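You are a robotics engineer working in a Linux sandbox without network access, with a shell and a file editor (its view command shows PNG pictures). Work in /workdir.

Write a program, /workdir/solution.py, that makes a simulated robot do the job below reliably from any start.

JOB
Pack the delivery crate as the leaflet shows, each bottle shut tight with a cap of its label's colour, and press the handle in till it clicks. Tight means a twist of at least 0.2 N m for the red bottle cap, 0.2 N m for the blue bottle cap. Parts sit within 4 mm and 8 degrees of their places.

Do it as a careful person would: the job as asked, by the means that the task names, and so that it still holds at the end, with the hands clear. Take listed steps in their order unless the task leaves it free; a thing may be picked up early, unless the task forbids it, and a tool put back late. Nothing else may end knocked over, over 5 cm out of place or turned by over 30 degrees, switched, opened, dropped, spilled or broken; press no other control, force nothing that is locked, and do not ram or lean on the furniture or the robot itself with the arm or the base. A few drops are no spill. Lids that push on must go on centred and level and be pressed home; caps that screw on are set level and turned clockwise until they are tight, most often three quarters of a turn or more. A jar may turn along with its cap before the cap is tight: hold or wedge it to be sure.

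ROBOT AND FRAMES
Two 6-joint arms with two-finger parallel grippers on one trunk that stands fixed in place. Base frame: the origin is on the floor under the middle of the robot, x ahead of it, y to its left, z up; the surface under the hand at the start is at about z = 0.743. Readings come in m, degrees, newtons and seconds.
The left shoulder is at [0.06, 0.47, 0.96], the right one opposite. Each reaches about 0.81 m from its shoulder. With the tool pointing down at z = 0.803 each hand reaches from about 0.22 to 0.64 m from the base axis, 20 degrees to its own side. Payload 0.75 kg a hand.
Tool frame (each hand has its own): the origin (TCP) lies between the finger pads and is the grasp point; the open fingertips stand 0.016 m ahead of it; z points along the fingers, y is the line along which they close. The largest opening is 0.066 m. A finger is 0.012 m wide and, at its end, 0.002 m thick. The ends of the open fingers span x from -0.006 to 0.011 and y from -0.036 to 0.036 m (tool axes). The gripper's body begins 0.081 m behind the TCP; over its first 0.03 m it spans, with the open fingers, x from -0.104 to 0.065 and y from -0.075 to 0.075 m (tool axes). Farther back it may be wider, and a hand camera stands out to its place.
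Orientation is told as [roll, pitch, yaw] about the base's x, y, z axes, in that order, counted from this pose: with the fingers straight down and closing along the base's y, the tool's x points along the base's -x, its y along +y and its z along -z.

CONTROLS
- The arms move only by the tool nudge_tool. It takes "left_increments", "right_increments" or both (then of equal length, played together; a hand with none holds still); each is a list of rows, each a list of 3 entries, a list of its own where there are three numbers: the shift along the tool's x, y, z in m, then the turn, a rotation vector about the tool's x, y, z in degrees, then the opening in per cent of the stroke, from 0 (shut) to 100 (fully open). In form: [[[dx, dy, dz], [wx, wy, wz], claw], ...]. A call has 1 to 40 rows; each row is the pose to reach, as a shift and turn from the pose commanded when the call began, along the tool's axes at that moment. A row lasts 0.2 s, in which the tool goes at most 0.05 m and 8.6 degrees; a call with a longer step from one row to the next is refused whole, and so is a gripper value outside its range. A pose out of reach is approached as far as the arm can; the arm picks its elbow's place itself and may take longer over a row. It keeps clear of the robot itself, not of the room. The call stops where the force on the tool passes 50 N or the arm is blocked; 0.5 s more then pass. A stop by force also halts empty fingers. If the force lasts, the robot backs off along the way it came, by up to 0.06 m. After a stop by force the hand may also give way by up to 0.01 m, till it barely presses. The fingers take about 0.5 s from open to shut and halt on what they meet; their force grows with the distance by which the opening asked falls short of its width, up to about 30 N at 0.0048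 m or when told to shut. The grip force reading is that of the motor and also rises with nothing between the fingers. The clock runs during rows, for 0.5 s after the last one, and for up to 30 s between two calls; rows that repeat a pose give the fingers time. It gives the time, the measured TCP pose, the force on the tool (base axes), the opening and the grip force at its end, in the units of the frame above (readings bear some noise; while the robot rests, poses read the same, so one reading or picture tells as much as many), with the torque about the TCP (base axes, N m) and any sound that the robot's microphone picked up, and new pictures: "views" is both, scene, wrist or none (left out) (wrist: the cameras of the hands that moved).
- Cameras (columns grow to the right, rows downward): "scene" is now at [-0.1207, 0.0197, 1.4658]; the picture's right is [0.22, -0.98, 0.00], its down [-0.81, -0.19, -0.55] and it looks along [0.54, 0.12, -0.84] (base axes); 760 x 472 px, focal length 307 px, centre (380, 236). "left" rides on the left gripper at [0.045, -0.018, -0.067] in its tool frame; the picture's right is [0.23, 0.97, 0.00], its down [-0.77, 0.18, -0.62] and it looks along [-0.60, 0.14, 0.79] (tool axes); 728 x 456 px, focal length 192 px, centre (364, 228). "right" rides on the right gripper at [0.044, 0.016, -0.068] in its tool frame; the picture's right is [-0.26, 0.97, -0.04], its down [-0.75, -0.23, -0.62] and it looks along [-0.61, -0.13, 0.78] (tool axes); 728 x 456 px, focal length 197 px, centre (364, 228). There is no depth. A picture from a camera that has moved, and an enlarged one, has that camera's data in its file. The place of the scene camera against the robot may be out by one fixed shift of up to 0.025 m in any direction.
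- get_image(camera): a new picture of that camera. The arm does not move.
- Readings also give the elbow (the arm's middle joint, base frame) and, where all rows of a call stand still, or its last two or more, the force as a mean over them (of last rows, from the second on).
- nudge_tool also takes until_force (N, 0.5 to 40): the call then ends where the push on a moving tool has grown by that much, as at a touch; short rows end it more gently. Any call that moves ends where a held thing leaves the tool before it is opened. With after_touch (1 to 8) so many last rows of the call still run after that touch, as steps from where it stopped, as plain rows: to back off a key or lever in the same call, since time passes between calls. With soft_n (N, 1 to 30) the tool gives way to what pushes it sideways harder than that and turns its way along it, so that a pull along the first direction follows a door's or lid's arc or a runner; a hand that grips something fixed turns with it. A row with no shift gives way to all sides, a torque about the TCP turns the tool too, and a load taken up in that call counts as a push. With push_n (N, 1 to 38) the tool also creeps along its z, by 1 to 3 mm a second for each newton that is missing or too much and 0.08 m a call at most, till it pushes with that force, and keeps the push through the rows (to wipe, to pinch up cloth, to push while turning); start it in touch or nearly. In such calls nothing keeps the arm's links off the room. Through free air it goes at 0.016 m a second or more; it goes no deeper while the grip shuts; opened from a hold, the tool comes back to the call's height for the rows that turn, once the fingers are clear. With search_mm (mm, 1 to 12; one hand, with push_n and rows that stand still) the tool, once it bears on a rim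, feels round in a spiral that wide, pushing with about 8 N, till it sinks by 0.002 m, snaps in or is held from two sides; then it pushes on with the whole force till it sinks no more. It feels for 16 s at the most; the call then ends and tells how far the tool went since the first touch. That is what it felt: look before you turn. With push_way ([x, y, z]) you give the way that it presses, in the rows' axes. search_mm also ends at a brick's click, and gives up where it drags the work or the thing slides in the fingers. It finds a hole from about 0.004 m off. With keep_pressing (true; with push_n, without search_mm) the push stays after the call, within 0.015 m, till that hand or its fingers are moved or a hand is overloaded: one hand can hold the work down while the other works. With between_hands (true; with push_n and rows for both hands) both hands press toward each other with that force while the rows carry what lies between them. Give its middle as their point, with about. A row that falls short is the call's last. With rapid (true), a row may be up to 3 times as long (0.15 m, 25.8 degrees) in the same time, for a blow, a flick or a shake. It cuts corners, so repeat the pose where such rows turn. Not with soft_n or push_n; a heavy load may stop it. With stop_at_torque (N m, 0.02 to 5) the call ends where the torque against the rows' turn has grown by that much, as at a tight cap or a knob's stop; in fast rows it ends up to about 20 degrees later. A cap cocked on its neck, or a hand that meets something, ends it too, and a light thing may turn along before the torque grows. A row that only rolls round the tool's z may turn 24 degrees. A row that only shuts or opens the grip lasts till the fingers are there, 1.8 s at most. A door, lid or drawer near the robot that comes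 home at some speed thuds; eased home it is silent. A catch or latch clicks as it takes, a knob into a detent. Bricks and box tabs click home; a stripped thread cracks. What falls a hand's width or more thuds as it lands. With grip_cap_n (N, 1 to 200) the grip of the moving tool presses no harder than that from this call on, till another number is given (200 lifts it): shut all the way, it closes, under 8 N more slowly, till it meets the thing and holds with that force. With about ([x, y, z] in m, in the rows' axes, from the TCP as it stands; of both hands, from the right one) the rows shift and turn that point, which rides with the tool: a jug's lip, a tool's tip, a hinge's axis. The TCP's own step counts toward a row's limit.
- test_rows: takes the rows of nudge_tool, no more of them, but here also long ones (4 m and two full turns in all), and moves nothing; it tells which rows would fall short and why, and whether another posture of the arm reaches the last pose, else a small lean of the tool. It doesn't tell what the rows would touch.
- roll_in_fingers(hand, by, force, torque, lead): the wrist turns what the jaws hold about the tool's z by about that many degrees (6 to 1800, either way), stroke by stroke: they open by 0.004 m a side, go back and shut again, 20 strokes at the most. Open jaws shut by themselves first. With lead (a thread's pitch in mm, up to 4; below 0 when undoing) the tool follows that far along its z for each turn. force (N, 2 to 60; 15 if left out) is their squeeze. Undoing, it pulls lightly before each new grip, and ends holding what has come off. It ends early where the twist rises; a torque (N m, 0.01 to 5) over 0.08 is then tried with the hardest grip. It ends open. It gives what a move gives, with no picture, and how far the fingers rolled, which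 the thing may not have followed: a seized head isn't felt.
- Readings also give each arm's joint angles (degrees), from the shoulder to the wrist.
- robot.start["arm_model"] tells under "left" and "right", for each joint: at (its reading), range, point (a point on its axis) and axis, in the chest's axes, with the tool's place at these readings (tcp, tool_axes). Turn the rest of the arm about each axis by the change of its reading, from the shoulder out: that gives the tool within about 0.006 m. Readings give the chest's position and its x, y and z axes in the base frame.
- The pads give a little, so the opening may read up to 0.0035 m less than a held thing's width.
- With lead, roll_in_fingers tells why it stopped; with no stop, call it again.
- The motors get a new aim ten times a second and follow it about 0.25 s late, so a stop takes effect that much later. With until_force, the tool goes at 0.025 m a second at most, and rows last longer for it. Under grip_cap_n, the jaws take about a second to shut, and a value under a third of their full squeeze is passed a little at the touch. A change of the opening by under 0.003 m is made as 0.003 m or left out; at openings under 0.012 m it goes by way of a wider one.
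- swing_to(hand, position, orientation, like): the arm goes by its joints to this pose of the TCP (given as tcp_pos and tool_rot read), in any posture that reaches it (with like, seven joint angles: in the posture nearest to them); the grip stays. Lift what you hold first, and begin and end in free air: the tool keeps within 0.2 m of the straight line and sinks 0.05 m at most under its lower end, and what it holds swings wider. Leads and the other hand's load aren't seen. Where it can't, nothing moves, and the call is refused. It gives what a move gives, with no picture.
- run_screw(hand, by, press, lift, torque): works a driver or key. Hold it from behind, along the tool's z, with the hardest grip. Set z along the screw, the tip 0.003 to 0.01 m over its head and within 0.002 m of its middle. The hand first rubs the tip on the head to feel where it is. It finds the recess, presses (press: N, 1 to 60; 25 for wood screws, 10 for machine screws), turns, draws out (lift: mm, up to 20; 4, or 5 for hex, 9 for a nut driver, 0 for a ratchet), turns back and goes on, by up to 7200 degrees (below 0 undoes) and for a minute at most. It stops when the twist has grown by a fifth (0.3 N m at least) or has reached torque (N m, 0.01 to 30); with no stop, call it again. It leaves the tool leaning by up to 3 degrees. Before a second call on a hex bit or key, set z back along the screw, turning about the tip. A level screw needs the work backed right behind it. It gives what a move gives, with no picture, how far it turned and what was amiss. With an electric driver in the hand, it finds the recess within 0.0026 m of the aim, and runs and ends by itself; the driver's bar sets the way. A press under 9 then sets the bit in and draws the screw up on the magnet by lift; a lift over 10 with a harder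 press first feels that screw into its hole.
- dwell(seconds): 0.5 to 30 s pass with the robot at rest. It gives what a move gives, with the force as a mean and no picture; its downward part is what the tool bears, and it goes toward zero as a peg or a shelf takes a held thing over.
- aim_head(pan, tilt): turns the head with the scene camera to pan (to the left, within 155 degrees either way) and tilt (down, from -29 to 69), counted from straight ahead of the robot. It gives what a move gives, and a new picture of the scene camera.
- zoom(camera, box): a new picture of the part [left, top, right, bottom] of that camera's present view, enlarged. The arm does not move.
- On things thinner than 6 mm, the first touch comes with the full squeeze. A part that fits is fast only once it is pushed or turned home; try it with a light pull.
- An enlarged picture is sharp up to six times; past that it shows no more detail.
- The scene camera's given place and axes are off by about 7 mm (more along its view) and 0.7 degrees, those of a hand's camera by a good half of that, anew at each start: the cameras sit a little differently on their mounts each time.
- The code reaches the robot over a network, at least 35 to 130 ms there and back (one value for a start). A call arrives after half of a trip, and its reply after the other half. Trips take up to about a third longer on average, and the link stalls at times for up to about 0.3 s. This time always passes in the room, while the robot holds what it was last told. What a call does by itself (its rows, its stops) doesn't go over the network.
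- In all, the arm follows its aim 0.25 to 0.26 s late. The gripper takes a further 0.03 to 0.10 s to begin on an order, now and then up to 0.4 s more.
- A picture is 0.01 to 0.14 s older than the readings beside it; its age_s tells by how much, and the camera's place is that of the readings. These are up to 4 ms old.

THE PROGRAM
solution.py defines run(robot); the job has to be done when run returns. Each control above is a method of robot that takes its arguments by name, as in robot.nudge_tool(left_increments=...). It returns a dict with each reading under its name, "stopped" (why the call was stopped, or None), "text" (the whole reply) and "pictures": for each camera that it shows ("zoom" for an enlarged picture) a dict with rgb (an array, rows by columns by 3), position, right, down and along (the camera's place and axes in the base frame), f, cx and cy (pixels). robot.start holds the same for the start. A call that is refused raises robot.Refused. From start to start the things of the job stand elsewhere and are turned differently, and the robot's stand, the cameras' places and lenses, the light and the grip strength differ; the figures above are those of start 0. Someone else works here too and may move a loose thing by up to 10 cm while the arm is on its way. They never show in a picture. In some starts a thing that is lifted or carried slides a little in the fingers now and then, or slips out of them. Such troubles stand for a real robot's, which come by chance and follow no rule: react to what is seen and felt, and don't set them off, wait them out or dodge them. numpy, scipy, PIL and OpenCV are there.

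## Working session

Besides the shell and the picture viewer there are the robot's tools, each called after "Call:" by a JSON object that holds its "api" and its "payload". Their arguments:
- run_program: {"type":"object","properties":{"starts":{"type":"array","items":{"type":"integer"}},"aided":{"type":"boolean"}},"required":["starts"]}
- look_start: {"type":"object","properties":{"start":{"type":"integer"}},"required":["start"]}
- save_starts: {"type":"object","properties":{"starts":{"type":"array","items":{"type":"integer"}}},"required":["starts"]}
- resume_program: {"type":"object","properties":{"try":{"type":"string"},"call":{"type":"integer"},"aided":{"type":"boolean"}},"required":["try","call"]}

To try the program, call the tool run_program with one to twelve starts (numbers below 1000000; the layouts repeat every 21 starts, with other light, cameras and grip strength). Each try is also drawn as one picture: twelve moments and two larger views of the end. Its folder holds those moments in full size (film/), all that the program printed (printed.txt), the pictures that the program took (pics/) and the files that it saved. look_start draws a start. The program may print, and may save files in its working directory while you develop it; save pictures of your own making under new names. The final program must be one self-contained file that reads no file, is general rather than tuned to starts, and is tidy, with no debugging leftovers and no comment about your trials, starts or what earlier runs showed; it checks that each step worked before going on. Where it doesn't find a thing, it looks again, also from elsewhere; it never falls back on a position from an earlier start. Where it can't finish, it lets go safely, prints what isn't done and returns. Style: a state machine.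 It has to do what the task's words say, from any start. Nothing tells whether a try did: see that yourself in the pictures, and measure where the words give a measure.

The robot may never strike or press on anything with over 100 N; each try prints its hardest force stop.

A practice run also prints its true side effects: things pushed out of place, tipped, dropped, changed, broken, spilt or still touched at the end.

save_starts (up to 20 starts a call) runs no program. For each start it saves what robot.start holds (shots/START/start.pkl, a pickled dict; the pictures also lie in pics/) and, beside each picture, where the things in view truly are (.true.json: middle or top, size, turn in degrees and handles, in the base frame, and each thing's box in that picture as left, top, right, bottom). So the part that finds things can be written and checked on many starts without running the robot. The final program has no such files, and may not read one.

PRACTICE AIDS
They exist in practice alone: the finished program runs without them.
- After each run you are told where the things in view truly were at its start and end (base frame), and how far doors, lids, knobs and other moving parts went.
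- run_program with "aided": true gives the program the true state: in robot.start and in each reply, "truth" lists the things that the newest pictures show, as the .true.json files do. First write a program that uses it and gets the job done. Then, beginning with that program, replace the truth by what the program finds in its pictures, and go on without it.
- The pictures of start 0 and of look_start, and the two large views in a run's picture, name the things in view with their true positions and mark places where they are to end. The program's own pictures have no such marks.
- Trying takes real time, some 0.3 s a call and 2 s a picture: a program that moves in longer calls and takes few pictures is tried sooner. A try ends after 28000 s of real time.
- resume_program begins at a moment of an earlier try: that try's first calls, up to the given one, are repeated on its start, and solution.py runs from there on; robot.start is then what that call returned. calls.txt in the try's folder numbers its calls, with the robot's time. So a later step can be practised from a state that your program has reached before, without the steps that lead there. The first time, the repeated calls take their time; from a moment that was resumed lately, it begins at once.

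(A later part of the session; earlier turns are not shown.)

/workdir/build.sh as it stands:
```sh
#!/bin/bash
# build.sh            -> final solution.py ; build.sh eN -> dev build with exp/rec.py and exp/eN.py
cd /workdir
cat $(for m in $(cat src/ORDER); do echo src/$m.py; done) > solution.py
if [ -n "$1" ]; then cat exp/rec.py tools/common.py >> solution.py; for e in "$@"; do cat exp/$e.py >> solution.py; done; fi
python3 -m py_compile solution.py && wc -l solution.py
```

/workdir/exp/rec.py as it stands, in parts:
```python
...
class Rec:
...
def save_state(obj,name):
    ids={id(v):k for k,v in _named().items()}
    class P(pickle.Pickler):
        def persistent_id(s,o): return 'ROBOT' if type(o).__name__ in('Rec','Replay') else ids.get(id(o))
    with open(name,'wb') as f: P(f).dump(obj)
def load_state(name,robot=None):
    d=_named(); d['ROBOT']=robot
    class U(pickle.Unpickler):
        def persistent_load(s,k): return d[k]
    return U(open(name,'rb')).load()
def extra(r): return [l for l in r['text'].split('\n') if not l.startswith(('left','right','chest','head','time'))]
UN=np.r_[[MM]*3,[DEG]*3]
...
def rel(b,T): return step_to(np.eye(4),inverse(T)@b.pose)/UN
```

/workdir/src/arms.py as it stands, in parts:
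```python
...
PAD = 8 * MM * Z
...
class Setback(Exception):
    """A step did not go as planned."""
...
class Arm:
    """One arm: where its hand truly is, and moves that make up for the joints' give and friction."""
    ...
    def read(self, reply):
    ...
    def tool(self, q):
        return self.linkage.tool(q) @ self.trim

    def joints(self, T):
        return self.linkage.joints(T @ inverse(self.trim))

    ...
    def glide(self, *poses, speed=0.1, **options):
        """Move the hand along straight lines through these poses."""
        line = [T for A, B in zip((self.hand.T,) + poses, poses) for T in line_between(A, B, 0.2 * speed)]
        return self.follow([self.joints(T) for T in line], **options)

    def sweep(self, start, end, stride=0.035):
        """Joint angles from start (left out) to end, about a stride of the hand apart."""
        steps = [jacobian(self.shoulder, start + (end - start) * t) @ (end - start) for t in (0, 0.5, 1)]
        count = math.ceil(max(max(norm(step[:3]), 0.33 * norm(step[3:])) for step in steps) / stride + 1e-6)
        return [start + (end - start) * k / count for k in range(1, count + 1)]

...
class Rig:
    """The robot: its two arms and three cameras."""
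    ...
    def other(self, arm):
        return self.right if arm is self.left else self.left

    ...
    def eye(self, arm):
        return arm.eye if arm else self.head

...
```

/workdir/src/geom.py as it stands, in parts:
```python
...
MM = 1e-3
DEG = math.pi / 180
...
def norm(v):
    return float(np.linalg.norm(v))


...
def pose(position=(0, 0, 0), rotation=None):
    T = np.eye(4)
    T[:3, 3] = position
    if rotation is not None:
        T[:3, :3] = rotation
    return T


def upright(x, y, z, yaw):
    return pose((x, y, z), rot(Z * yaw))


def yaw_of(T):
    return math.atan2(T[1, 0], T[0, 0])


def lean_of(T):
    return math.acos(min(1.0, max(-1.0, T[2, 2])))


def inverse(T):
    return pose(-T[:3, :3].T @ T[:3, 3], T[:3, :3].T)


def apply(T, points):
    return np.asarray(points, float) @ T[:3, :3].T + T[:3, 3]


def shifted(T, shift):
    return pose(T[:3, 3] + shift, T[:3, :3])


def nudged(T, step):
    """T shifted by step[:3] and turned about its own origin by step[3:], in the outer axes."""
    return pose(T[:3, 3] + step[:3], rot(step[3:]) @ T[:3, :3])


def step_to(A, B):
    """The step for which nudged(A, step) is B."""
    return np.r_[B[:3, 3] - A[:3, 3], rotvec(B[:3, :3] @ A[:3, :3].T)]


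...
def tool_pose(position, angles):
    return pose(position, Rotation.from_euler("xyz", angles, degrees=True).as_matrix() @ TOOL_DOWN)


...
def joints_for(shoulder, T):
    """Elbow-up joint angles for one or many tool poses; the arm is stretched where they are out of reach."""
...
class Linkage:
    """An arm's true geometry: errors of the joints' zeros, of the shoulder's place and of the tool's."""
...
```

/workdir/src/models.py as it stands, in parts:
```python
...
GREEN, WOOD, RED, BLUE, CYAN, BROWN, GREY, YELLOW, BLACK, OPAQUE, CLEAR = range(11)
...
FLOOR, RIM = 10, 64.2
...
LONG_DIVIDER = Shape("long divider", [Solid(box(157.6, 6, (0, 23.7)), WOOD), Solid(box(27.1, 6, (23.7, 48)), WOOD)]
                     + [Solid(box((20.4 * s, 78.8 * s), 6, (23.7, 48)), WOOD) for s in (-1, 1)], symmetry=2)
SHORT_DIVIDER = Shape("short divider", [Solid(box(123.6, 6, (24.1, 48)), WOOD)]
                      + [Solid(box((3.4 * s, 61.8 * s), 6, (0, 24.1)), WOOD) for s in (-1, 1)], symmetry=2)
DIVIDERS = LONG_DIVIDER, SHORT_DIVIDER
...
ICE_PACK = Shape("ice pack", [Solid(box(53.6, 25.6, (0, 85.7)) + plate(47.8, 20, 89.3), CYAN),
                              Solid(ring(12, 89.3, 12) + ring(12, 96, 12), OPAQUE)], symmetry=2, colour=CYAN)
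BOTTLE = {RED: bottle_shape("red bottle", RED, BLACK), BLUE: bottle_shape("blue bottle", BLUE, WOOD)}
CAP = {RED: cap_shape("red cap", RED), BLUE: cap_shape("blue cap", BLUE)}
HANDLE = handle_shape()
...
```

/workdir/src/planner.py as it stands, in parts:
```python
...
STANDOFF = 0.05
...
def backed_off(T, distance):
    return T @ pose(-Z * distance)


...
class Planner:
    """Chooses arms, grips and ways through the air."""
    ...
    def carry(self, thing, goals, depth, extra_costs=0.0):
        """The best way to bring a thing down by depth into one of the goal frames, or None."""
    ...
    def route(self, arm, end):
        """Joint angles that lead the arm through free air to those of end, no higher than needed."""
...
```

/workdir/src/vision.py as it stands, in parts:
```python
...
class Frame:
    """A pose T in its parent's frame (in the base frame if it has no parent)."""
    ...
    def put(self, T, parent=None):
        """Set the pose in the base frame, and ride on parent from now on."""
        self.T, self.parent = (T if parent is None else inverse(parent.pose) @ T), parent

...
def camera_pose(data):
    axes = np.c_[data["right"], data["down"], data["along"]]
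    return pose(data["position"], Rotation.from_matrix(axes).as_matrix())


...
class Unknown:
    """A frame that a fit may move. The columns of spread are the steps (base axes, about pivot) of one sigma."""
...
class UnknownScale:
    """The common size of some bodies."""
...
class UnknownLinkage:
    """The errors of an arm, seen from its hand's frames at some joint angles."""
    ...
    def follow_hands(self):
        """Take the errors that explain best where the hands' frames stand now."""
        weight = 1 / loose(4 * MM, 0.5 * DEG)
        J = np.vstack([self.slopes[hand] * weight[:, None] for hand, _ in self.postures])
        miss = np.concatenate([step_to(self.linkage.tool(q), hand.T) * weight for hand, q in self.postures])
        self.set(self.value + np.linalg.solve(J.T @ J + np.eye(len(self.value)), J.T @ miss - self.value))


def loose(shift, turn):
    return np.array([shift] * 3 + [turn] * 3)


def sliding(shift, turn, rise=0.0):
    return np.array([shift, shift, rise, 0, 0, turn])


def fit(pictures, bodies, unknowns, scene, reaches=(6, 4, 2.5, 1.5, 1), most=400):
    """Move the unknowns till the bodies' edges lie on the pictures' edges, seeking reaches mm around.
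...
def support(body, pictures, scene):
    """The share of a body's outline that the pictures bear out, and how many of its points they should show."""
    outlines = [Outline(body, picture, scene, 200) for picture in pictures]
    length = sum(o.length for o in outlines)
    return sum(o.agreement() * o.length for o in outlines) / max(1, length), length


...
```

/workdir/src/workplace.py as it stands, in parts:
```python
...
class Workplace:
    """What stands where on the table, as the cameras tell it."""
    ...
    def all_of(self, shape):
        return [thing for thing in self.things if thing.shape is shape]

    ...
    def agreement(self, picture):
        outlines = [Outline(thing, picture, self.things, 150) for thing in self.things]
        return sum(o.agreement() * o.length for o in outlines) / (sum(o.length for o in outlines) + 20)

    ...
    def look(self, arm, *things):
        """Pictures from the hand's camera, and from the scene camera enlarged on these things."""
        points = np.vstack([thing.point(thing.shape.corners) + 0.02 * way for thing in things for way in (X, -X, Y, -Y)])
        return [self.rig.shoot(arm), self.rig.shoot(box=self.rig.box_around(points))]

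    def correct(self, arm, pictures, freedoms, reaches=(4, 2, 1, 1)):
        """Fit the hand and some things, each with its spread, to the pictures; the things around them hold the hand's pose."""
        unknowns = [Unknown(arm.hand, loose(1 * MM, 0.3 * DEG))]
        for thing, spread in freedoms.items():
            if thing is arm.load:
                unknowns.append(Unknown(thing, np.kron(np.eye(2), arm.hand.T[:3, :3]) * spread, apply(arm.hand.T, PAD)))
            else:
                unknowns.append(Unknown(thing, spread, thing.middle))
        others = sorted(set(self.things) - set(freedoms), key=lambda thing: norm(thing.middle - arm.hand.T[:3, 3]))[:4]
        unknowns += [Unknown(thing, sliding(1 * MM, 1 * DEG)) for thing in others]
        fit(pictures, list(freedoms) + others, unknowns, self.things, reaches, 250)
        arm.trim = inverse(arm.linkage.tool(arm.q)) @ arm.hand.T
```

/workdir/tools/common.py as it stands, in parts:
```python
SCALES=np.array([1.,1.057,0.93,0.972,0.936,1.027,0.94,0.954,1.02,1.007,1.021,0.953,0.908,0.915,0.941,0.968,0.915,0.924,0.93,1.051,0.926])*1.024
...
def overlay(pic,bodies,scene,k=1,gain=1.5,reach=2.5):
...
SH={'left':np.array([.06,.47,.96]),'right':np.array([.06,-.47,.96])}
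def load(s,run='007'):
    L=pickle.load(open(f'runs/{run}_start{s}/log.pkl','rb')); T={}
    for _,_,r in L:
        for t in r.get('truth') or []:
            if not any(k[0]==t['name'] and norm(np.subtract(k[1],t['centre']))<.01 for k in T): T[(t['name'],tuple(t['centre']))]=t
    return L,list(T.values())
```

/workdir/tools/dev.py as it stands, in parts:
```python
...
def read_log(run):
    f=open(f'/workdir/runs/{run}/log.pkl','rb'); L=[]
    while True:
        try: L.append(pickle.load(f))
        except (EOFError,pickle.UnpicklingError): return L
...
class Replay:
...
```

View /workdir/tmp/d5.png

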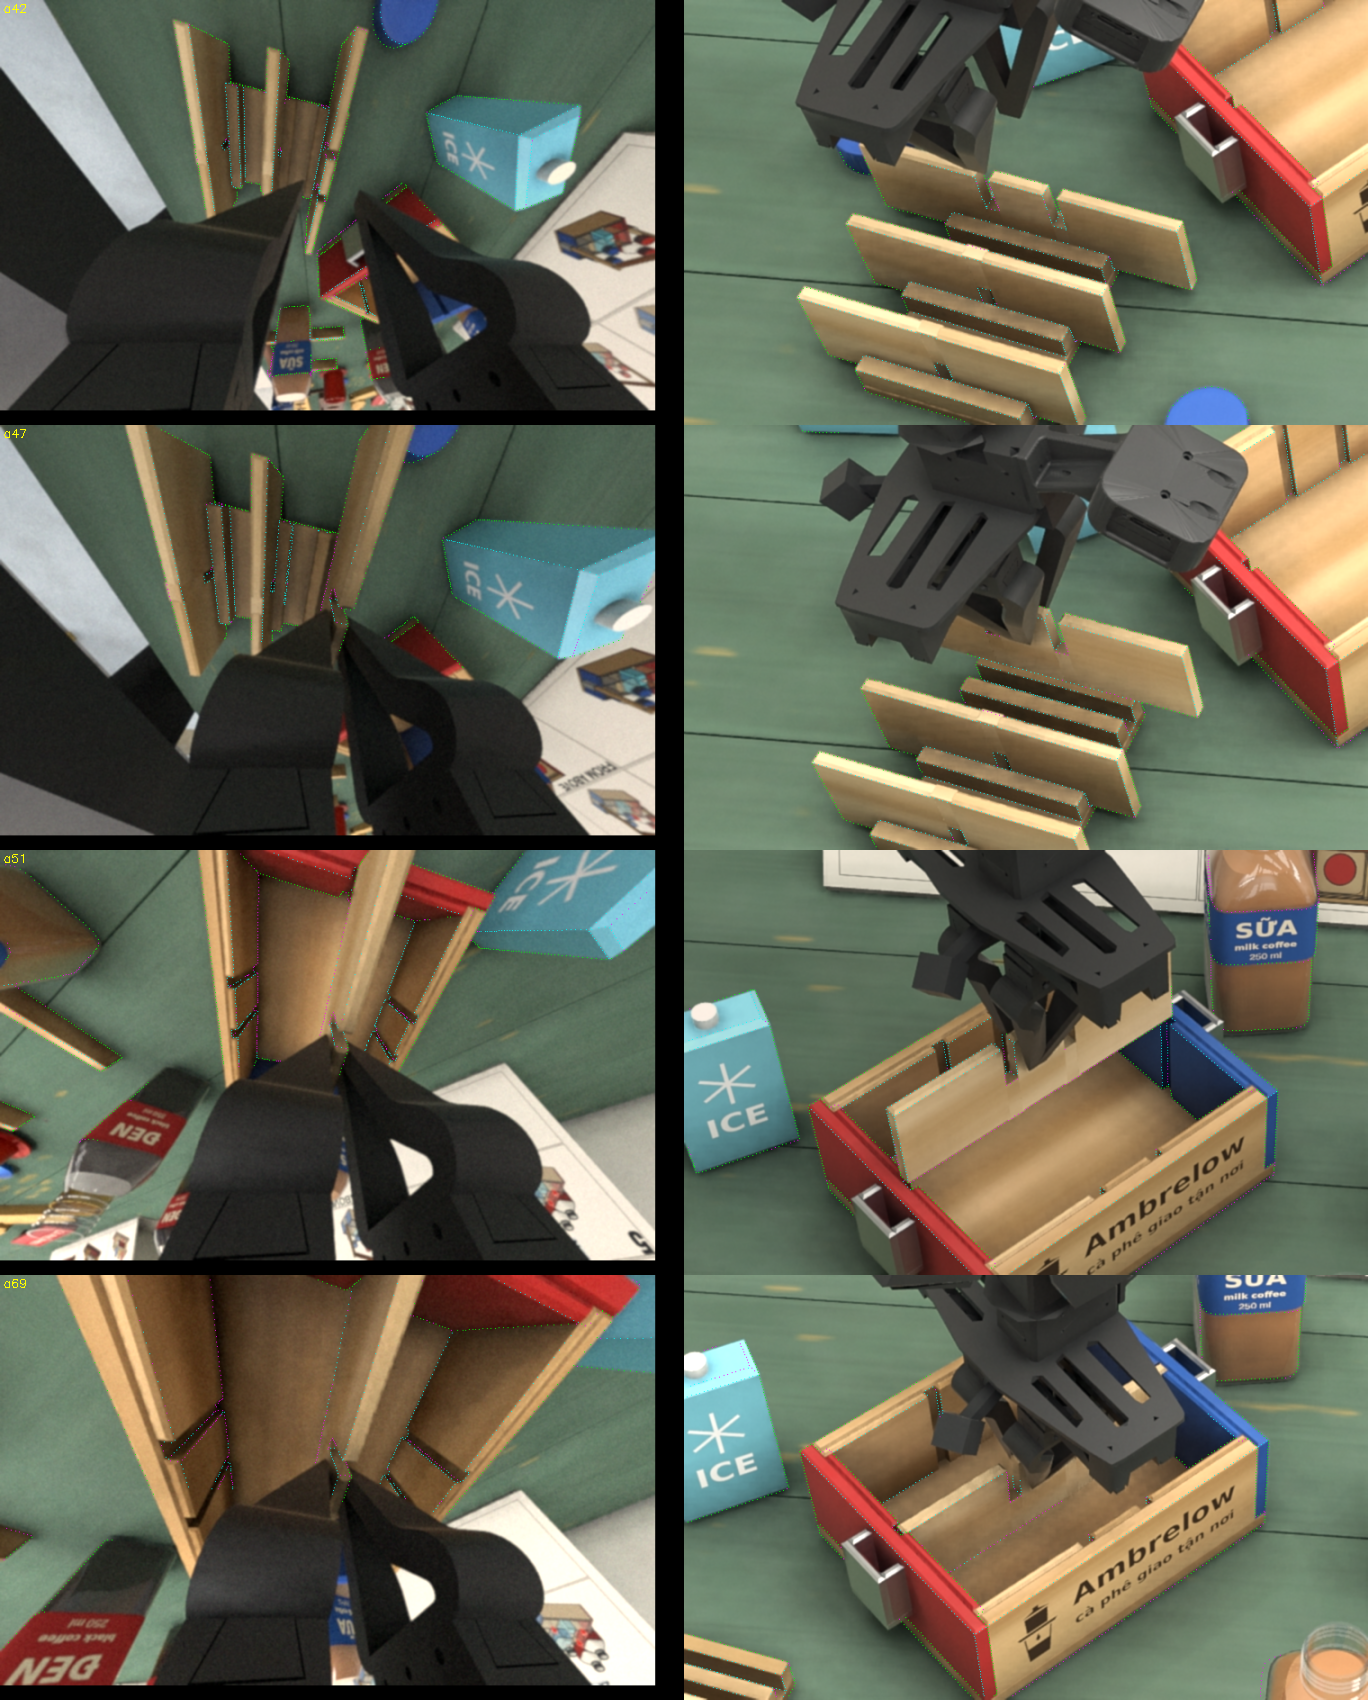

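```bash
cd /workdir && cat > src/job.py <<'E'


# ---------------------------------------------------------------- the job

@dataclass(eq=False)
class Seat:
    """A place that the leaflet shows: in mm on the crate or on another seat's thing, and how deep the part goes in."""
    shape: Shape
    at: tuple
    yaw: float
    depth: float
    host: "Seat" = None
    thing: Body = None
    done: bool = False


def leaflet():
    """The leaflet's steps in their order, each with its seats."""
    bottles = [Seat(BOTTLE[colour], (48 * end, 30.8 * s, FLOOR), 0, 56) for colour, end in ((RED, -1), (BLUE, 1)) for s in (-1, 1)]
    return [[Seat(LONG_DIVIDER, (0, 0, FLOOR), 0, 55)],
            [Seat(SHORT_DIVIDER, (17 * s, 0, FLOOR), 90 * DEG, 55) for s in (-1, 1)],
            [Seat(ICE_PACK, (0, 30.8 * s, FLOOR), 90 * DEG, 56) for s in (-1, 1)],
            bottles,
            [Seat(CAP[bottle.shape.colour], (0, 0, 127), 0, 11, bottle) for bottle in bottles],
            [Seat(HANDLE, (0, 0, 27), 0, 32)]]


def slip_spread(shape, first=False):
    """How a held thing may lie off its supposed pose, in the tool's axes."""
    flat = np.r_[3 * MM, 0.3 * MM * first, 3 * MM, 0.6 * DEG * first, 4 * DEG, 0.4 * DEG * first]
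    return flat if shape in DIVIDERS else np.maximum(flat, loose(0.5 * MM, 2 * DEG))


class Job:
    """The state machine. Each state is a method that gives the next one."""

    def __init__(self, robot):
        self.rig = Rig(robot)
        self.place = Workplace(self.rig)
        self.planner = Planner(self.place)
        self.steps, self.seat, self.carry = leaflet(), None, None

    @property
    def arm(self):
        return self.carry.arm

    @property
    def mm(self):
        return MM * self.place.crate.scale

    def host_of(self, seat):
        return seat.host.thing if seat.host else self.place.crate

    def goals_for(self, seat):
        count = seat.shape.symmetry or 24
        return [Frame(upright(*np.multiply(seat.at, self.mm), seat.yaw + 2 * math.pi * k / count), self.host_of(seat))
                for k in range(count)]

    def loose_things(self, shape):
        seated = [seat.thing for step in self.steps for seat in step]
        return [thing for thing in self.place.all_of(shape) if thing not in seated]

    def travel(self, arm, q):
        reply = arm.follow(self.planner.route(arm, q))
        if reply["stopped"]:
            raise Setback(f"the {arm.side} arm was stopped: {reply['stopped']}")

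    def park(self, arm):
        if np.abs(arm.q - arm.home).max() > 3 * DEG:
            self.travel(arm, arm.home)

    def hand_at(self, height, offset=np.zeros(6)):
        """The hand's pose that holds the load so high over its goal."""
        return nudged(shifted(self.carry.goal.pose, Z * height), offset) @ inverse(self.arm.load.T)

    def load_offset(self):
        return step_to(self.carry.goal.pose, self.carry.thing.pose)

    def survey(self):
        for arm in self.rig.arms:
            arm.follow(arm.sweep(arm.q, arm.home))
        self.place.survey()
        return self.plan

    def plan(self):
        seats = next(filter(None, ([seat for seat in step if not seat.done] for step in self.steps)), None)
        if not seats:
            return None
        options = {}
        for seat in seats:
            carries = [self.planner.carry(thing, self.goals_for(seat), seat.depth * self.mm) for thing in self.loose_things(seat.shape)]
            if any(carries):
                options[seat] = min(filter(None, carries), key=lambda carry: carry.cost)
        if not options:
            raise Setback("no plan")
        self.seat = max(options, key=lambda seat: options[seat].cost)
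        self.carry = options[self.seat]
        return self.approach

    def approach(self):
        arm, thing = self.arm, self.carry.thing
        self.park(self.rig.other(arm))
        arm.opening = self.carry.opening
        self.travel(arm, arm.joints(backed_off(thing.pose @ self.carry.grip, STANDOFF)))
        self.place.correct(arm, self.place.look(arm, thing), {thing: sliding(3 * MM, 3 * DEG, 1 * MM)})
        return self.grasp

    def grasp(self):
        arm, thing = self.arm, self.carry.thing
        T = thing.pose @ self.carry.grip
        arm.glide(backed_off(T, 0.03), T, speed=0.04)
        arm.set_jaws(0)
        if not -4.5 * MM < arm.width - self.carry.width < 2.5 * MM:
            raise Setback(f"the fingers missed the {thing.shape.name}")
        thing.put(thing.pose, arm.hand)
        thing.T[1, 3] -= apply(thing.T @ self.carry.grip, PAD)[1]
        arm.load = thing
        arm.glide(shifted(arm.hand.T, 0.025 * Z), speed=0.05)
        self.place.correct(arm, self.place.look(arm, thing), {thing: slip_spread(thing.shape, True)})
        return self.bring

    def bring(self):
        self.travel(self.arm, self.arm.joints(self.hand_at(self.seat.depth * self.mm + 0.012)))
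        return self.insert

    def look_at_load(self):
        arm, host = self.arm, self.host_of(self.seat)
        freedoms = {self.place.crate: sliding(2 * MM, 1 * DEG), host: sliding(2 * MM, 1 * DEG), arm.load: slip_spread(arm.load.shape)}
        self.place.correct(arm, self.place.look(arm, arm.load, host), freedoms)

    def insert(self):
        arm, depth = self.arm, self.seat.depth * self.mm
        self.look_at_load()
        arm.glide(self.hand_at(depth + 4 * MM), speed=0.02)
        arm.glide(self.hand_at(depth - 10 * MM), speed=0.015)
        self.look_at_load()
        if self.load_offset()[2] > depth - 5 * MM:
            raise Setback("blocked")
        arm.glide(self.hand_at(0), speed=0.03)
        arm.glide(self.hand_at(-8 * MM), speed=0.02)
        self.look_at_load()
        return self.release

    def release(self):
        arm, thing = self.arm, self.carry.thing
        arm.follow([arm.q] * 2)
        thing.put(thing.pose, self.carry.goal.parent)
        thing.T = upright(*thing.T[:3, 3], yaw_of(thing.T))
        arm.load = None
        arm.set_jaws(self.carry.width + 0.01)
        arm.glide(backed_off(arm.hand.T, STANDOFF), speed=0.06)
        self.place.correct(arm, self.place.look(arm, thing), {self.place.crate: sliding(1 * MM, 0.5 * DEG), thing: sliding(1 * MM, 1 * DEG, 3 * MM)})
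        self.seat.thing, self.seat.done = thing, True
        return self.plan
E
sed -i 's/unknowns = \[Unknown(arm.hand, loose(1 \* MM, 0.3 \* DEG))\]/unknowns = [Unknown(arm.hand, loose(2 * MM, 0.3 * DEG))]/' src/workplace.py
echo "geom models vision arms workplace planner job" > src/ORDER
cat > exp/trace.py <<'E'

# ---- dev tracing: writes trace.txt, overlays and state pickles
def T_(*a): print(_R.n,*a,file=_TR,flush=True)
def short(b): return ''.join(x[0] for x in b.shape.name.upper().split())
def instrument(R,job,pics=True,out='trace.txt'):
    global _R,_TR; _R=R; _TR=open(out,'w') if out else sys.stdout
    np.set_printoptions(precision=1,floatmode='fixed')
    oc,og,oj=Workplace.correct,Arm.follow,Arm.set_jaws
    def off(): return rel(job.carry.thing,job.carry.goal.pose)
    def correct(w,arm,P,fr,*a,**k):
        before={t:t.T for t in fr}; tr=arm.trim; r=oc(w,arm,P,fr,*a,**k)
        T_('  fit',*['%s%s %.2f'%(short(t),step_to(np.eye(4),inverse(before[t])@t.T)/UN,support(t,P,w.things)[0]) for t in fr],'trim',step_to(tr,arm.trim)[:3]/MM,('off %s'%off()) if job.carry and norm(off()[:3])<100 else '')
        if pics: cv2.imwrite('a%d.jpg'%R.n,np.hstack([overlay(p,w.things,w.things)[:456] for p in P]),[cv2.IMWRITE_JPEG_QUALITY,92])
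        return r
    def follow(a,path,**k):
        r=og(a,path,**k)
        if r['stopped'] or extra(r) or a.load and norm(off()[:3])<100: T_('  move','off',off() if a.load else '','F',a.force,'w %.1f'%(a.width/MM),r['stopped'] or '',*extra(r))
        return r
    def set_jaws(a,o,**k):
        r=oj(a,o,**k); T_('  jaws %.1f -> %.1f'%(o/MM,a.width/MM),r['stopped'] or '',*extra(r)); return r
    Workplace.correct,Arm.follow,Arm.set_jaws=correct,follow,set_jaws
def drive(R,job,state,stop=lambda job,state:False,save=True):
    while state and not stop(job,state):
        if save: save_state((job,state.__name__),'s%d.pkl'%R.n)
        c=job.carry
        T_(state.__name__,*([c.arm.side,short(c.thing),'cost %.1f open %.0f'%(c.cost,c.opening/MM),'tilt %.0f %.0f'%(180-lean_of(c.thing.pose@c.grip)/DEG,180-lean_of(c.goal.pose@c.grip)/DEG),job.seat and job.seat.at] if state.__name__=='approach' else []))
        try: state=state()
        except Setback as e: T_('SETBACK',e); print(R.n,'SETBACK',e); break
    if save and state: save_state((job,state.__name__),'s%d.pkl'%R.n)
    print('end',R.n,'%.0fs'%(time.time()-R.t0))
def resume(robot,run,n):
    R=Rec(robot); R.n=n; job,name=load_state(f'/workdir/runs/{run}/s{n}.pkl',R); instrument(R,job); return R,job,getattr(job,name)
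E
sed -i "s/not l.startswith(('left','right','chest','head','time'))\]/l and not l.startswith(('left','right','chest','head','time'))]/" exp/rec.py
cat > exp/e10.py <<'E'
def run(robot):
    R=Rec(robot); R.n=39; w=load_state('/workdir/runs/013_start3/w.pkl',R)
    job=Job.__new__(Job); job.rig,job.place,job.planner=w.rig,w,Planner(w); job.steps,job.seat,job.carry=leaflet(),None,None
    instrument(R,job); drive(R,job,job.plan,lambda j,s:all(x.done for x in j.steps[3]))
E
./build.sh trace e10
```

```text
1597 solution.py
```

Call:
{"api": "resume_program", "payload": {"try": "013_start3", "call": 39, "aided": true}}

```text
start 3: the program ran to its end; ended at 196 s after 130 calls; force stops 0; side effects: crate red0 is still touched; picture: runs/015_start3/film.png
truly, at the start (base frame, m): long divider middle [0.355, 0.293, 0.77], turned 79.0 degrees; short divider middle [0.316, 0.301, 0.77], turned 79.0 degrees; ice pack middle [0.47, 0.313, 0.787], turned -149.0 degrees; short divider middle [0.278, 0.309, 0.77], turned -101.0 degrees; ice pack middle [0.527, 0.448, 0.787], turned 4.0 degrees; black coffee bottle middle [0.463, -0.052, 0.808], turned -69.0 degrees; black coffee bottle middle [0.615, -0.177, 0.808], turned 80.0 degrees; milk coffee bottle middle [0.309, 0.004, 0.808], turned -90.0 degrees; milk coffee bottle middle [0.595, 0.062, 0.808], turned 12.0 degrees; red bottle cap middle [0.246, -0.008, 0.748], turned -90.0 degrees; red bottle cap middle [0.252, 0.063, 0.748], turned -83.0 degrees; blue bottle cap middle [0.266, 0.194, 0.748], turned -89.0 degrees; blue bottle cap middle [0.406, 0.389, 0.748], turned -165.0 degrees; carrying handle middle [0.312, -0.161, 0.75], turned -92.0 degrees; slotted stand middle [0.316,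 0.301, 0.75], turned -101.0 degrees; delivery crate middle [0.46, 0.152, 0.772], turned -43.0 degrees
truly, at the end (base frame, m): long divider middle [0.46, 0.153, 0.774], turned 138.0 degrees; short divider middle [0.473, 0.141, 0.774], turned -132.0 degrees; ice pack middle [0.439, 0.129, 0.797], turned -43.0 degrees; short divider middle [0.448, 0.164, 0.774], turned 47.0 degrees; ice pack middle [0.481, 0.175, 0.797], turned 137.0 degrees; black coffee bottle middle [0.46, -0.048, 0.824], turned -69.0 degrees; black coffee bottle middle [0.615, -0.177, 0.808], turned 80.0 degrees; milk coffee bottle middle [0.309, 0.004, 0.808], turned -90.0 degrees; milk coffee bottle middle [0.595, 0.062, 0.808], turned 12.0 degrees; red bottle cap middle [0.246, -0.008, 0.748], turned -90.0 degrees; red bottle cap middle [0.252, 0.063, 0.748], turned -83.0 degrees; blue bottle cap middle [0.266, 0.194, 0.748], turned -89.0 degrees; blue bottle cap middle [0.406, 0.389, 0.748], turned -165.0 degrees; carrying handle middle [0.312, -0.161, 0.75], turned -92.0 degrees; delivery crate middle [0.46, 0.152, 0.772], turned -42.0 degrees; gold drip filter middle [0.519, -0.301, 0.771], turned -56.0 degrees
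169 SETBACK the left arm has no free way
end 169 150s
```

```bash
cd /workdir && cut -c1-230 runs/015_start3/trace.txt | sed 's/  */ /g' | head -90
```

```text
39 plan
39 approach left LD cost 0.7 open 30 tilt 0 0 (0, 0, 10)
42 fit LD[ 0.2 -0.2 -0.7 0.0 0.0 0.2] 0.95 trim [ 1.4 -1.9 -2.3] 
42 grasp
44 jaws 0.0 -> 4.8 
47 fit LD[-0.2 -0.4 0.5 -0.5 -0.4 0.1] 0.86 trim [0.3 0.1 0.8] 
47 bring
48 move off [ 0.0 2.8 66.4 -0.1 0.5 -0.3] F [ 1.5 -0.2 1.8] w 4.8 
48 insert
50 fit C[-0.1 -0.1 0.0 0.0 0.0 0.0] 0.92 LD[ 0.1 -0.0 0.2 0.0 0.0 0.0] 0.73 trim [0.6 0.3 0.1] off [ 0.6 2.2 66.5 -0.2 0.4 -0.6]
51 move off [ 0.1 -0.0 57.4 -0.1 0.2 -0.1] F [-3.7 2.7 0.1] w 4.8 
52 move off [-0.7 -0.0 44.1 -0.0 0.2 -0.1] F [ 1.1 -0.6 0.9] w 4.8 
54 fit C[ 0.0 -0.1 0.0 0.0 0.0 -0.0] 0.92 LD[ 0.2 0.0 -0.2 -0.0 -0.2 -0.0] 0.67 trim [ 0.2 0.0 -0.4] off [-0.3 -0.1 44.2 0.0 0.0 0.0]
55 move off [-0.6 -0.4 0.1 0.0 0.0 0.2] F [ 0.0 -1.2 1.3] w 4.8 
56 move off [-1.2 -0.3 -0.4 -0.1 0.1 0.1] F [-3.3 2.5 10.7] w 4.8 
58 fit C[0.1 0.2 0.0 0.0 0.0 0.0] 0.90 LD[ 0.4 0.0 -0.6 -0.0 -0.9 -0.0] 0.69 trim [ 0.1 0.1 -0.0] off [-0.6 -0.1 -1.0 0.1 -0.9 0.1]
58 release
59 move off [-0.6 -0.0 -0.6 0.2 -0.9 0.0] F [-0.2 -0.4 -0.6] w 4.8 
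60 jaws 15.9 -> 15.8 
63 fit C[ 0.2 -0.1 0.0 0.0 0.0 -0.0] 0.92 LD[-0.2 0.2 0.4 0.0 0.0 -0.1] 0.64 trim [0.1 0.2 0.5] off [-0.7 0.2 -0.2 0.0 0.0 -0.1]
63 plan
63 approach left SD cost 1.0 open 30 tilt 10 10 (17, 0, 10)
66 fit SD[-0.3 0.3 0.5 0.0 0.0 -0.1] 0.96 trim [ 0.8 -0.2 0.1] 
66 grasp
68 jaws 0.0 -> 4.8 
71 fit SD[ 0.5 0.2 -0.4 -0.2 -0.2 0.2] 0.85 trim [-0.1 -0.1 0.1] 
71 bring
73 move off [-0.6 0.4 66.1 0.0 -0.0 0.2] F [ 0.8 -0.5 0.9] w 4.8 
73 insert
75 fit C[-0.0 -0.0 0.0 0.0 0.0 -0.0] 0.90 SD[ 0.3 -0.0 -0.1 -0.0 -0.0 -0.0] 0.81 trim [ 1.0 2.2 -0.1] off [ 0.5 -2.0 66.2 -0.2 0.1 0.0]
76 move off [-0.1 0.7 57.9 0.2 0.1 0.0] F [-0.1 -0.4 1.1] w 4.8 
77 move off [-0.7 0.3 44.1 0.4 0.2 0.3] F [ 1.2 -0.4 1.6] w 4.8 
79 fit C[-0.0 0.0 0.0 0.0 0.0 0.0] 0.90 SD[-0.2 0.0 -0.2 0.0 0.1 0.0] 0.72 trim [ 0.3 0.1 -0.2] off [-0.7 0.4 44.1 0.4 0.3 0.3]
80 move off [ 0.9 -0.9 0.6 0.1 -0.1 0.1] F [-0.6 0.4 1.7] w 4.8 
81 move off [ 0.6 0.9 0.4 0.2 -0.1 0.2] F [-8.1 6.3 9.9] w 4.8 
83 fit C[0.1 0.2 0.0 0.0 0.0 0.2] 0.89 SD[-1.4 0.0 -0.6 -0.0 -0.4 -0.0] 0.82 trim [-0.1 0.2 -0.3] off [-0.6 0.5 0.0 0.1 -0.5 -0.3]
83 release
84 move off [-0.6 0.2 0.0 0.0 -0.5 -0.4] F [ 0.2 -0.3 1.4] w 4.8 
85 jaws 15.9 -> 15.8 
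88 fit C[-0.0 -0.2 0.0 0.0 0.0 0.0] 0.90 SD[-0.4 0.5 -0.7 0.0 0.0 0.4] 0.77 trim [ 0.6 -0.5 0.9] off [-0.9 0.6 -0.7 0.0 0.0 -0.0]
88 plan
88 approach left SD cost 0.7 open 30 tilt 10 10 (-17, 0, 10)
91 fit SD[-0.3 0.2 0.3 0.0 0.0 -0.1] 0.94 trim [ 0.0 -1.5 -0.8] 
91 grasp
93 jaws 0.0 -> 4.8 
96 fit SD[ 1.0 0.3 0.5 -0.1 -0.7 0.2] 0.85 trim [-0.4 -0.8 -0.6] 
96 bring
98 move off [-2.6 1.6 64.8 0.2 0.3 0.2] F [ 1.0 -1.2 1.6] w 4.8 
98 insert
100 fit C[ 0.0 0.0 0.0 0.0 0.0 -0.1] 0.94 SD[ 0.7 -0.0 -0.7 0.0 0.7 0.0] 0.79 trim [-0.4 2.6 1.0] off [-2.1 -1.4 63.0 -0.3 0.9 0.3]
101 move off [-2.3 -0.6 55.9 -0.3 0.1 0.3] F [-2.0 1.1 0.7] w 4.8 
102 move off [-0.4 0.5 44.2 0.0 0.2 0.1] F [0.8 0.2 0.9] w 4.8 
104 fit C[-0.0 0.0 0.0 0.0 0.0 0.0] 0.92 SD[ 0.2 -0.0 -0.1 -0.0 -0.0 -0.0] 0.77 trim [-0.2 -0.0 -0.1] off [-0.2 0.5 44.2 -0.1 0.0 0.1]
105 move off [-0.6 0.2 -0.0 0.1 0.2 0.1] F [ 1.2 -0.5 0.9] w 4.8 
106 move off [-0.9 1.0 -0.5 0.1 0.1 0.1] F [-5.3 4.2 11.8] w 4.8 
108 fit C[0.1 0.1 0.0 0.0 0.0 0.1] 0.94 SD[ 2.8 -0.0 -0.8 0.0 0.6 0.0] 0.88 trim [ 0.3 0.2 -0.4] off [ 2.4 0.7 -0.8 0.0 0.5 0.3]
108 release
109 move off [ 2.4 0.7 -0.8 0.0 0.5 0.3] F [ 0.7 -0.5 3.2] w 4.8 
110 jaws 15.9 -> 15.8 
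113 fit C[ 0.0 -0.1 0.0 0.0 0.0 -0.0] 0.95 SD[-2.6 0.1 -0.2 0.0 0.0 -0.2] 0.98 trim [ 0.1 -0.6 0.7] off [-0.2 0.8 -1.0 0.0 0.0 0.1]
113 plan
113 approach left IP cost 0.4 open 49 tilt 0 0 (0, -30.8, 10)
116 fit IP[0.4 1.6 1.4 0.0 0.0 0.6] 0.96 trim [-3.0 -3.3 -0.7] 
116 grasp
118 jaws 0.0 -> 24.5 
121 fit IP[-0.1 0.3 0.0 0.2 0.2 -0.0] 0.94 trim [-0.1 0.1 -0.2] 
121 bring
122 move off [ 1.6 -0.4 66.3 0.2 -0.2 -0.4] F [ 1.2 -0.3 0.4] w 24.5 
122 insert
124 fit C[-0.0 0.0 0.0 0.0 0.0 -0.0] 0.94 IP[0.1 0.6 0.4 0.5 0.2 0.5] 0.88 trim [0.8 3.8 0.5] off [ 2.2 -3.7 66.2 0.6 0.2 0.0]
125 move off [ 0.6 -1.7 57.9 -0.2 0.0 0.1] F [-4.1 3.9 -0.9] w 24.5 
126 move off [-1.0 0.0 44.4 -0.2 0.0 0.2] F [-0.3 -0.3 0.2] w 24.5 
128 fit C[-0.1 -0.1 0.0 0.0 0.0 0.0] 0.93 IP[ 0.3 -0.4 -0.8 -0.2 -0.4 -0.2] 0.87 trim [ 0.5 0.0 -0.3] off [-0.4 -0.4 43.9 -0.5 -0.4 0.0]
129 move off [ 0.9 0.0 0.7 -0.3 -0.1 -0.0] F [ 1.3 -0.5 2.5] w 24.5 
130 move off [ 0.9 1.3 0.7 -0.0 -0.1 -0.0] F [-1.0 0.6 13.2] w 24.5 
132 fit C[ 0.2 0.1 0.0 0.0 0.0 -0.0] 0.93 IP[-0.3 -0.5 -0.3 -0.3 0.1 0.0] 0.94 trim [-0.5 -0.1 0.2] off [ 0.5 0.6 0.2 -0.4 -0.1 0.1]
132 release
133 move off [ 0.6 -0.4 0.0 -0.6 -0.1 0.1] F [ 1.0 -1.5 -0.7] w 24.5 
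134 jaws 35.3 -> 35.5 
137 fit C[-0.1 -0.1 0.0 0.0 0.0 -0.0] 0.91 IP[-0.1 0.9 1.2 0.0 0.0 -0.2] 0.90 trim [ 0.3 -0.0 0.5] off [ 0.6 0.5 1.3 0.0 0.0 -0.0]
137 plan
137 approach left IP cost 0.4 open 49 tilt 0 0 (0, 30.8, 10)
140 fit IP[-0.8 1.2 1.1 0.0 0.0 -0.8] 0.94 trim [-4.7 -2.5 0.3] 
140 grasp
142 jaws 0.0 -> 24.4 
145 fit IP[-0.2 0.1 -1.6 0.2 -0.2 0.3] 0.95 trim [ 0.1 -0.6 -1.6] 
145 bring
146 move off [ 3.1 -1.3 64.7 -0.4 -0.1 -0.3] F [-4.5 3.4 -1.0] w 24.4 
146 insert
148 fit C[ 0.0 0.1 0.0 0.0 0.0 -0.1] 0.92 IP[ 1.7 0.3 -4.1 0.0 -1.0 0.2] 0.84 trim [3.8 2.6 1.5] off [ 8.2 -3.6 59.0 -0.3 -0.7 -0.0]
```

```bash
cd /workdir && cut -c1-230 runs/015_start3/trace.txt | sed 's/  */ /g' | tail -n +91; cat >> tools/dev.py <<'E'
exec(open('/workdir/exp/trace.py').read())
def replay(run,n,first=None):
    import glob
    first=min(int(os.path.basename(f)[1:-4]) for f in glob.glob(f'/workdir/runs/{run}/s[0-9]*.pkl')) if first is None else first
    R=Replay(run,n-first); job,name=load_state(f'/workdir/runs/{run}/s{n}.pkl',R); return R,job,getattr(job,name)
E
cat > tools/t19.py <<'E'
from dev import *
R,job,st=replay('015_start3',39); oc=Workplace.correct; O=[]
def c(w,arm,P,fr,*a):
    oc(w,arm,P,fr,*a); O.append((arm.q,arm.hand.T.copy(),arm.load is not None))
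Workplace.correct=c
try:
    while st: st=st()
except (Setback,Diverged) as e: print(e)
a=job.rig.left; pickle.dump(O,open('tmp/O.pkl','wb')); un=np.r_[[DEG]*6,[MM]*6,[DEG]*3]; np.set_printoptions(precision=1)
print(a.linkage.errors/un)
E0=[step_to(a.linkage.tool(q),T)/UN for q,T,_ in O]
u=UnknownLinkage(a.linkage,[(Frame(T),q) for q,T,_ in O*10]); u.follow_hands(); print(a.linkage.errors/un)
for (q,T,l),e in list(zip(O,E0))[::2]: print((q/DEG).round(),e,step_to(a.linkage.tool(q),T)/UN)
E
export OMP_NUM_THREADS=1 OPENBLAS_NUM_THREADS=1; python3 tools/t19.py | sed 's/  */ /g'
```

```text
149 move off [ 1.1 -1.7 56.9 -0.5 -0.1 0.1] F [-3.6 2.2 -1.5] w 24.4 
150 move off [-0.1 0.2 44.8 -0.2 -0.0 0.1] F [ 0.5 -0.8 0.9] w 24.4 
152 fit C[-0.0 -0.1 0.0 0.0 0.0 -0.0] 0.91 IP[ 0.8 -0.6 -0.5 -0.3 -0.9 0.0] 0.83 trim [ 1.0 0.2 -0.3] off [ 1.1 -0.6 44.7 -0.6 -0.6 0.1]
153 move off [ 0.4 -0.5 1.5 0.0 -0.1 0.1] F [-0.2 0.0 1.3] w 24.4 
154 move off [ 0.4 1.1 0.2 0.3 -0.0 0.0] F [-2.2 1.7 10.2] w 24.4 
156 fit C[0.1 0.2 0.0 0.0 0.0 0.1] 0.92 IP[ 0.2 0.1 0.2 0.0 -0.0 0.0] 0.91 trim [-0.1 0.8 -0.7] off [0.5 0.5 1.1 0.4 0.1 0.0]
156 release
157 move off [0.5 0.5 1.1 0.4 0.1 0.0] F [0.9 0.2 2.1] w 24.4 
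158 jaws 35.3 -> 35.4 
161 fit C[ 0.0 -0.2 0.0 0.0 0.0 0.0] 0.91 IP[-0.3 0.4 0.2 0.0 0.0 -0.3] 0.87 trim [ 0.1 -0.7 1.3] off [ 0.2 0.8 1.4 0.0 0.0 -0.3]
161 plan
161 approach left RB cost 1.5 open 54 tilt 30 30 (-48, -30.8, 10)
164 fit RB[ 0.6 -0.6 0.3 0.0 0.0 1.1] 0.37 trim [-0.2 0.9 -0.6] 
164 grasp
166 jaws 0.0 -> 25.9 
169 fit RB[-7.2 5.9 4.9 3.3 3.3 0.4] 0.48 trim [ 0.4 0.5 -0.1] 
169 bring
169 SETBACK the left arm has no free way
the left arm has no free way
[-0.3 0.4 -1.1 -0.4 0.3 -0.6 5.1 -0.7 -3.4 -1.2 0.1 -4.7 0.1 -0.1 -0. ]
[-0.6 -0.1 -0.1 -0.4 -0.1 -0.7 7.2 -1. 2. 0.1 0.2 -1.3 0. -0.2 -0. ]
[-31. 12. 120. 1. 48. 72.] [-1.6 1.7 2.3 -0.1 -0.1 -0. ] [ 0.5 -0.1 1.2 -0. -0.1 0.2]
[-39. 37. 74. 0. 69. 6.] [-2.6 0.5 1.4 0.1 -0.1 -0.2] [-0.1 -0.1 -0.2 0.1 -0. -0. ]
[-38. 43. 76. -0. 61. 6.] [-2.8 0.8 1.9 -0.1 0. -0.2] [-0.2 0.2 -0.1 -0.1 0.1 0.1]
[-44. 11. 122. 11. 52. 50.] [-0.7 3.4 1.9 -0.1 0.1 -0.1] [0.8 0.1 0.5 0. 0.1 0.2]
[-32. 43. 64. -10. 76. -76.] [-3.3 -2.4 2.1 0.2 -0.1 -0.3] [-0.5 -0.2 0.1 0. -0.1 -0.1]
[-32. 48. 67. -11. 67. -74.] [-3.5 -2.3 2.6 0.2 -0. -0.5] [-0.6 -0.1 0.3 -0. -0. -0.4]
[-49. 7. 129. 11. 51. 46.] [-0.1 4.7 2.6 -0.4 0.4 -0.2] [ 1.3 0.8 1.2 -0.3 0.4 0.1]
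[-32. 36. 77. -10. 70. -75.] [-3.3 -2.4 1.9 0.4 -0.2 -0.3] [-0.2 -0.5 0. 0.2 -0.2 -0.1]
[-31. 42. 79. -11. 61. -72.] [-3.4 -2.2 2.4 0.3 0.1 0. ] [-0.2 -0.4 0.2 0.1 0.1 0.2]
[-22. 24. 93. 0. 64. 38.] [-3.3 -0.3 1.7 0.1 -0.3 -0.3] [-0.8 -0.6 0.4 0.1 -0.2 -0.1]
[-42. 34. 71. 0. 75. -88.] [-2.1 -0.9 1.4 0.2 0. -0.4] [ 0.4 0.1 -0. 0.1 0. -0.1]
[-42. 40. 74. 0. 67. -88.] [-2. -0.9 1.5 0.2 0.2 -0.2] [ 0.6 0. -0.3 0. 0.3 0. ]
[-3. 28. 86. 1. 66. 83.] [-1.5 -2.4 0.7 0.2 0.1 -0.2] [-0.2 -1.4 -0.7 0.2 0.1 0.1]
[-36. 35. 70. 1. 76. -83.] [-1.3 -1. 0.8 -0.1 0.3 -0.2] [ 1.1 0.4 -0.7 -0.2 0.3 0.1]
[-36. 39. 74. 2. 66. -83.] [-2.7 -1. 1.8 0.2 0. -0.2] [-0.2 0.3 0.1 0. 0. 0.1]
[ -45. 46. 51. -21. 61. -132.] [-1.4 -1.5 2.3 -0.1 0. 0.1] [-0.1 1.9 -0.4 -0.3 -0.1 0.2]
```

```bash
cd /workdir && cat > tools/t20.py <<'E'
from dev import *
un=np.r_[[DEG]*6,[MM]*6,[DEG]*3]; np.set_printoptions(precision=1)
R=Replay('013_start3'); rig=Rig(R); w=Workplace(rig); M0=[a.mount for a in rig.arms]
for a in rig.arms: a.follow(a.sweep(a.q,a.home))
K={}
def learn(s,o,t,tours): K.update(o=o,t=t,tours=tours)
ol=Workplace.learn; Workplace.learn=learn; w.survey(); tiles=K['t']; tours=K['tours']
views=ol(w,K['o'],tiles,tours)
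def rep(tag):
    print(tag,'table %.1f scale %.4f'%(w.table.T[2,3]/MM,w.crate.scale/SCALES[3]),'ag',np.array([w.agreement(v)*100 for v in views]).round())
    for a in rig.arms: print('  ',a.linkage.errors/un)
print([step_to(m,a.mount)/UN for m,a in zip(M0,rig.arms)]); rep('first')
for k in range(3):
    U=[Unknown(rig.head,loose(.015,DEG)),Unknown(w.table,np.r_[.01*Z,0,0,0]),UnknownScale(w.things,.02)]+[Unknown(t,sliding(5*MM,3*DEG,2*MM*(t.shape in DIVIDERS))) for t in w.things]
    U+=[UnknownLinkage(a.linkage,[(v.eye.parent,q) for v,q in tours[a]]) for a in rig.arms]
    C=fit(tiles+views,w.things,U,w.things,(3,2,1,1),120); rep(k)
print(np.sqrt(np.diag(C))[-30:-15]*Linkage.SPREAD/un, np.sqrt(C[6,6])*10,np.sqrt(C[7,7])*2)
for v in views:
    h=v.eye.parent; T=h.T.copy(); fit([v],w.things,[Unknown(h,loose(.01,DEG))],w.things,(4,2,1,1)); print(step_to(T,h.T)/UN,round(w.agreement(v),2))
E
export OMP_NUM_THREADS=1 OPENBLAS_NUM_THREADS=1; python3 tools/t20.py | sed 's/  */ /g'
```

```text
[array([-5.1, -1.9, -0.6, -0.1, -0.1, 0.1]), array([-2.5, -0.5, 7. , -0.1, -0.1, 0.2])]
first table 745.1 scale 0.9931 ag [76. 79. 82. 80. 77. 86. 76. 63. 68. 86. 80. 79.]
 [-0.3 0.4 -1.1 -0.4 0.3 -0.6 5.1 -0.7 -3.4 -1.2 0.1 -4.7 0.1 -0.1 -0. ]
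 [ 0.2 1.2 -1.3 -3. 0.1 -1.6 -4.8 0.9 3.3 -0.1 -0.2 -3.8 -0.2 0.1 -0. ]
0 table 745.3 scale 0.9949 ag [75. 79. 82. 81. 77. 85. 77. 66. 68. 86. 82. 78.]
 [-0.2 0.2 -1.1 -0.4 0.4 -0.6 5. -1.2 -3.9 -1.1 0.2 -4.6 0.1 -0.1 -0. ]
 [ 0.3 1.3 -1.3 -3.1 0.1 -1.6 -4.6 0.6 3.9 0.2 -0.2 -4.2 -0.2 0. -0. ]
1 table 745.4 scale 0.9951 ag [75. 79. 82. 81. 77. 85. 77. 67. 66. 86. 81. 80.]
 [-0.2 0.2 -1.1 -0.4 0.4 -0.6 4.6 -1.2 -3.9 -1.1 0.1 -4.7 0.1 -0.1 -0. ]
 [ 0.3 1.3 -1.3 -3.1 0.1 -1.6 -4.1 0.5 3.9 0.1 -0.3 -4.1 -0.2 0. -0. ]
2 table 745.0 scale 0.9952 ag [75. 78. 83. 81. 77. 86. 77. 67. 68. 87. 80. 79.]
 [-0.2 0.2 -1. -0.4 0.4 -0.6 4.6 -1.1 -4. -1.1 0.2 -4.6 0.1 -0.1 -0. ]
 [ 0.3 1.3 -1.2 -3.1 -0. -1.6 -4. 0.4 4. 0.2 -0.2 -4.1 -0.2 0. -0. ]
[0.2 0. 0.1 0. 0.1 0.3 1.7 1.3 1.1 0.1 0.1 0.3 0. 0. 0.3] 1.1831162438420533 0.05773304321233684
[ 1.1 -0.2 0.3 0.1 0.4 0.4] 0.81
[ 0.4 -0.3 -0.4 0. 0.2 0.1] 0.79
[ 0.2 -0.1 0.3 -0. 0.1 -0.1] 0.83
[ 1.5 -0.2 0.2 0.2 0.3 -0.4] 0.83
[ 0.5 -0.5 -0.1 0.1 0.2 -0.3] 0.82
[ 0.9 0.7 0.1 -0.1 0.2 0.1] 0.87
[-3. 1.6 -3.1 -0.1 -0.3 -0.3] 0.84
[-4.8 2.4 -0.5 -0. -0.4 -0.3] 0.69
[-1.6 -1.9 0.3 0.3 -0.3 -0.2] 0.71
[ 0.9 -0. 0. -0. 0.1 0.1] 0.86
[-0.5 -1.8 -0.4 0.3 -0.1 0.2] 0.78
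[-0.6 -0.2 -3.7 0.5 -0.1 -0.2] 0.87
```

```bash
cd /workdir && cat > tools/t21.py <<'E'
from dev import *
np.set_printoptions(precision=1)
for run in ('013_start3','015_start3'):
    L=read_log(run)
    if run[:3]=='013': st=L[0][2]; M={h:inverse(tool_pose(st[h+'_tcp_pos'],st[h+'_tool_rot']))@camera_pose(st['pictures'][h]) for h in SH}
    D=[]
    for i,(n,k,r) in enumerate(L):
        if 'time' in r: last=r
        if n=='get_image' and k['camera']!='scene':
            h=k['camera']; T=camera_pose(r['pictures'][h])@inverse(M[h]); d=(joints_for(SH[h],T)-joints_for(SH[h],tool_pose(last[h+'_tcp_pos'],last[h+'_tool_rot'])))/DEG
            if abs(d).max()>.12: print(run,i,h,d,r['pictures'][h]['age_s'])
E
export OMP_NUM_THREADS=1 OPENBLAS_NUM_THREADS=1; python3 tools/t21.py | sed 's/  */ /g'
```

```text
013_start3 15 left [ 0.1 0. -0. 0. -0.1 0.2] 0.14
013_start3 21 left [-0. -0.1 0.1 0.1 -0.1 -0.2] 0.108
013_start3 23 left [ 0. 0. -0.1 -0.2 0.1 -0.1] 0.115
013_start3 30 right [ 0.1 0.1 -0.1 -0.1 0.1 0. ] 0.13
013_start3 32 right [ 0. 0. 0.1 -0.1 0. -0. ] 0.139
013_start3 38 right [-0.1 -0. 0.1 0. -0.1 -0.2] 0.128
015_start3 2 left [-0. -0.1 0.1 -0. -0.1 0.1] 0.133
015_start3 7 left [ 0.1 -0. 0.1 -0.1 -0.1 0.1] 0.126
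015_start3 18 left [ 0.1 -0.1 0.2 -0. -0.2 0. ] 0.136
015_start3 56 left [-0. -0.1 0.1 0. -0.1 0. ] 0.113
015_start3 60 left [ 0. -0. -0. -0.1 0.1 0.1] 0.121
015_start3 97 left [-0. 0. -0.1 -0.1 0.1 0. ] 0.122
015_start3 124 left [ 0. -0. 0.1 -0.2 -0. 0.1] 0.112
015_start3 129 left [ 0. 0.1 -0.3 -0.1 0.2 0.1] 0.126
```

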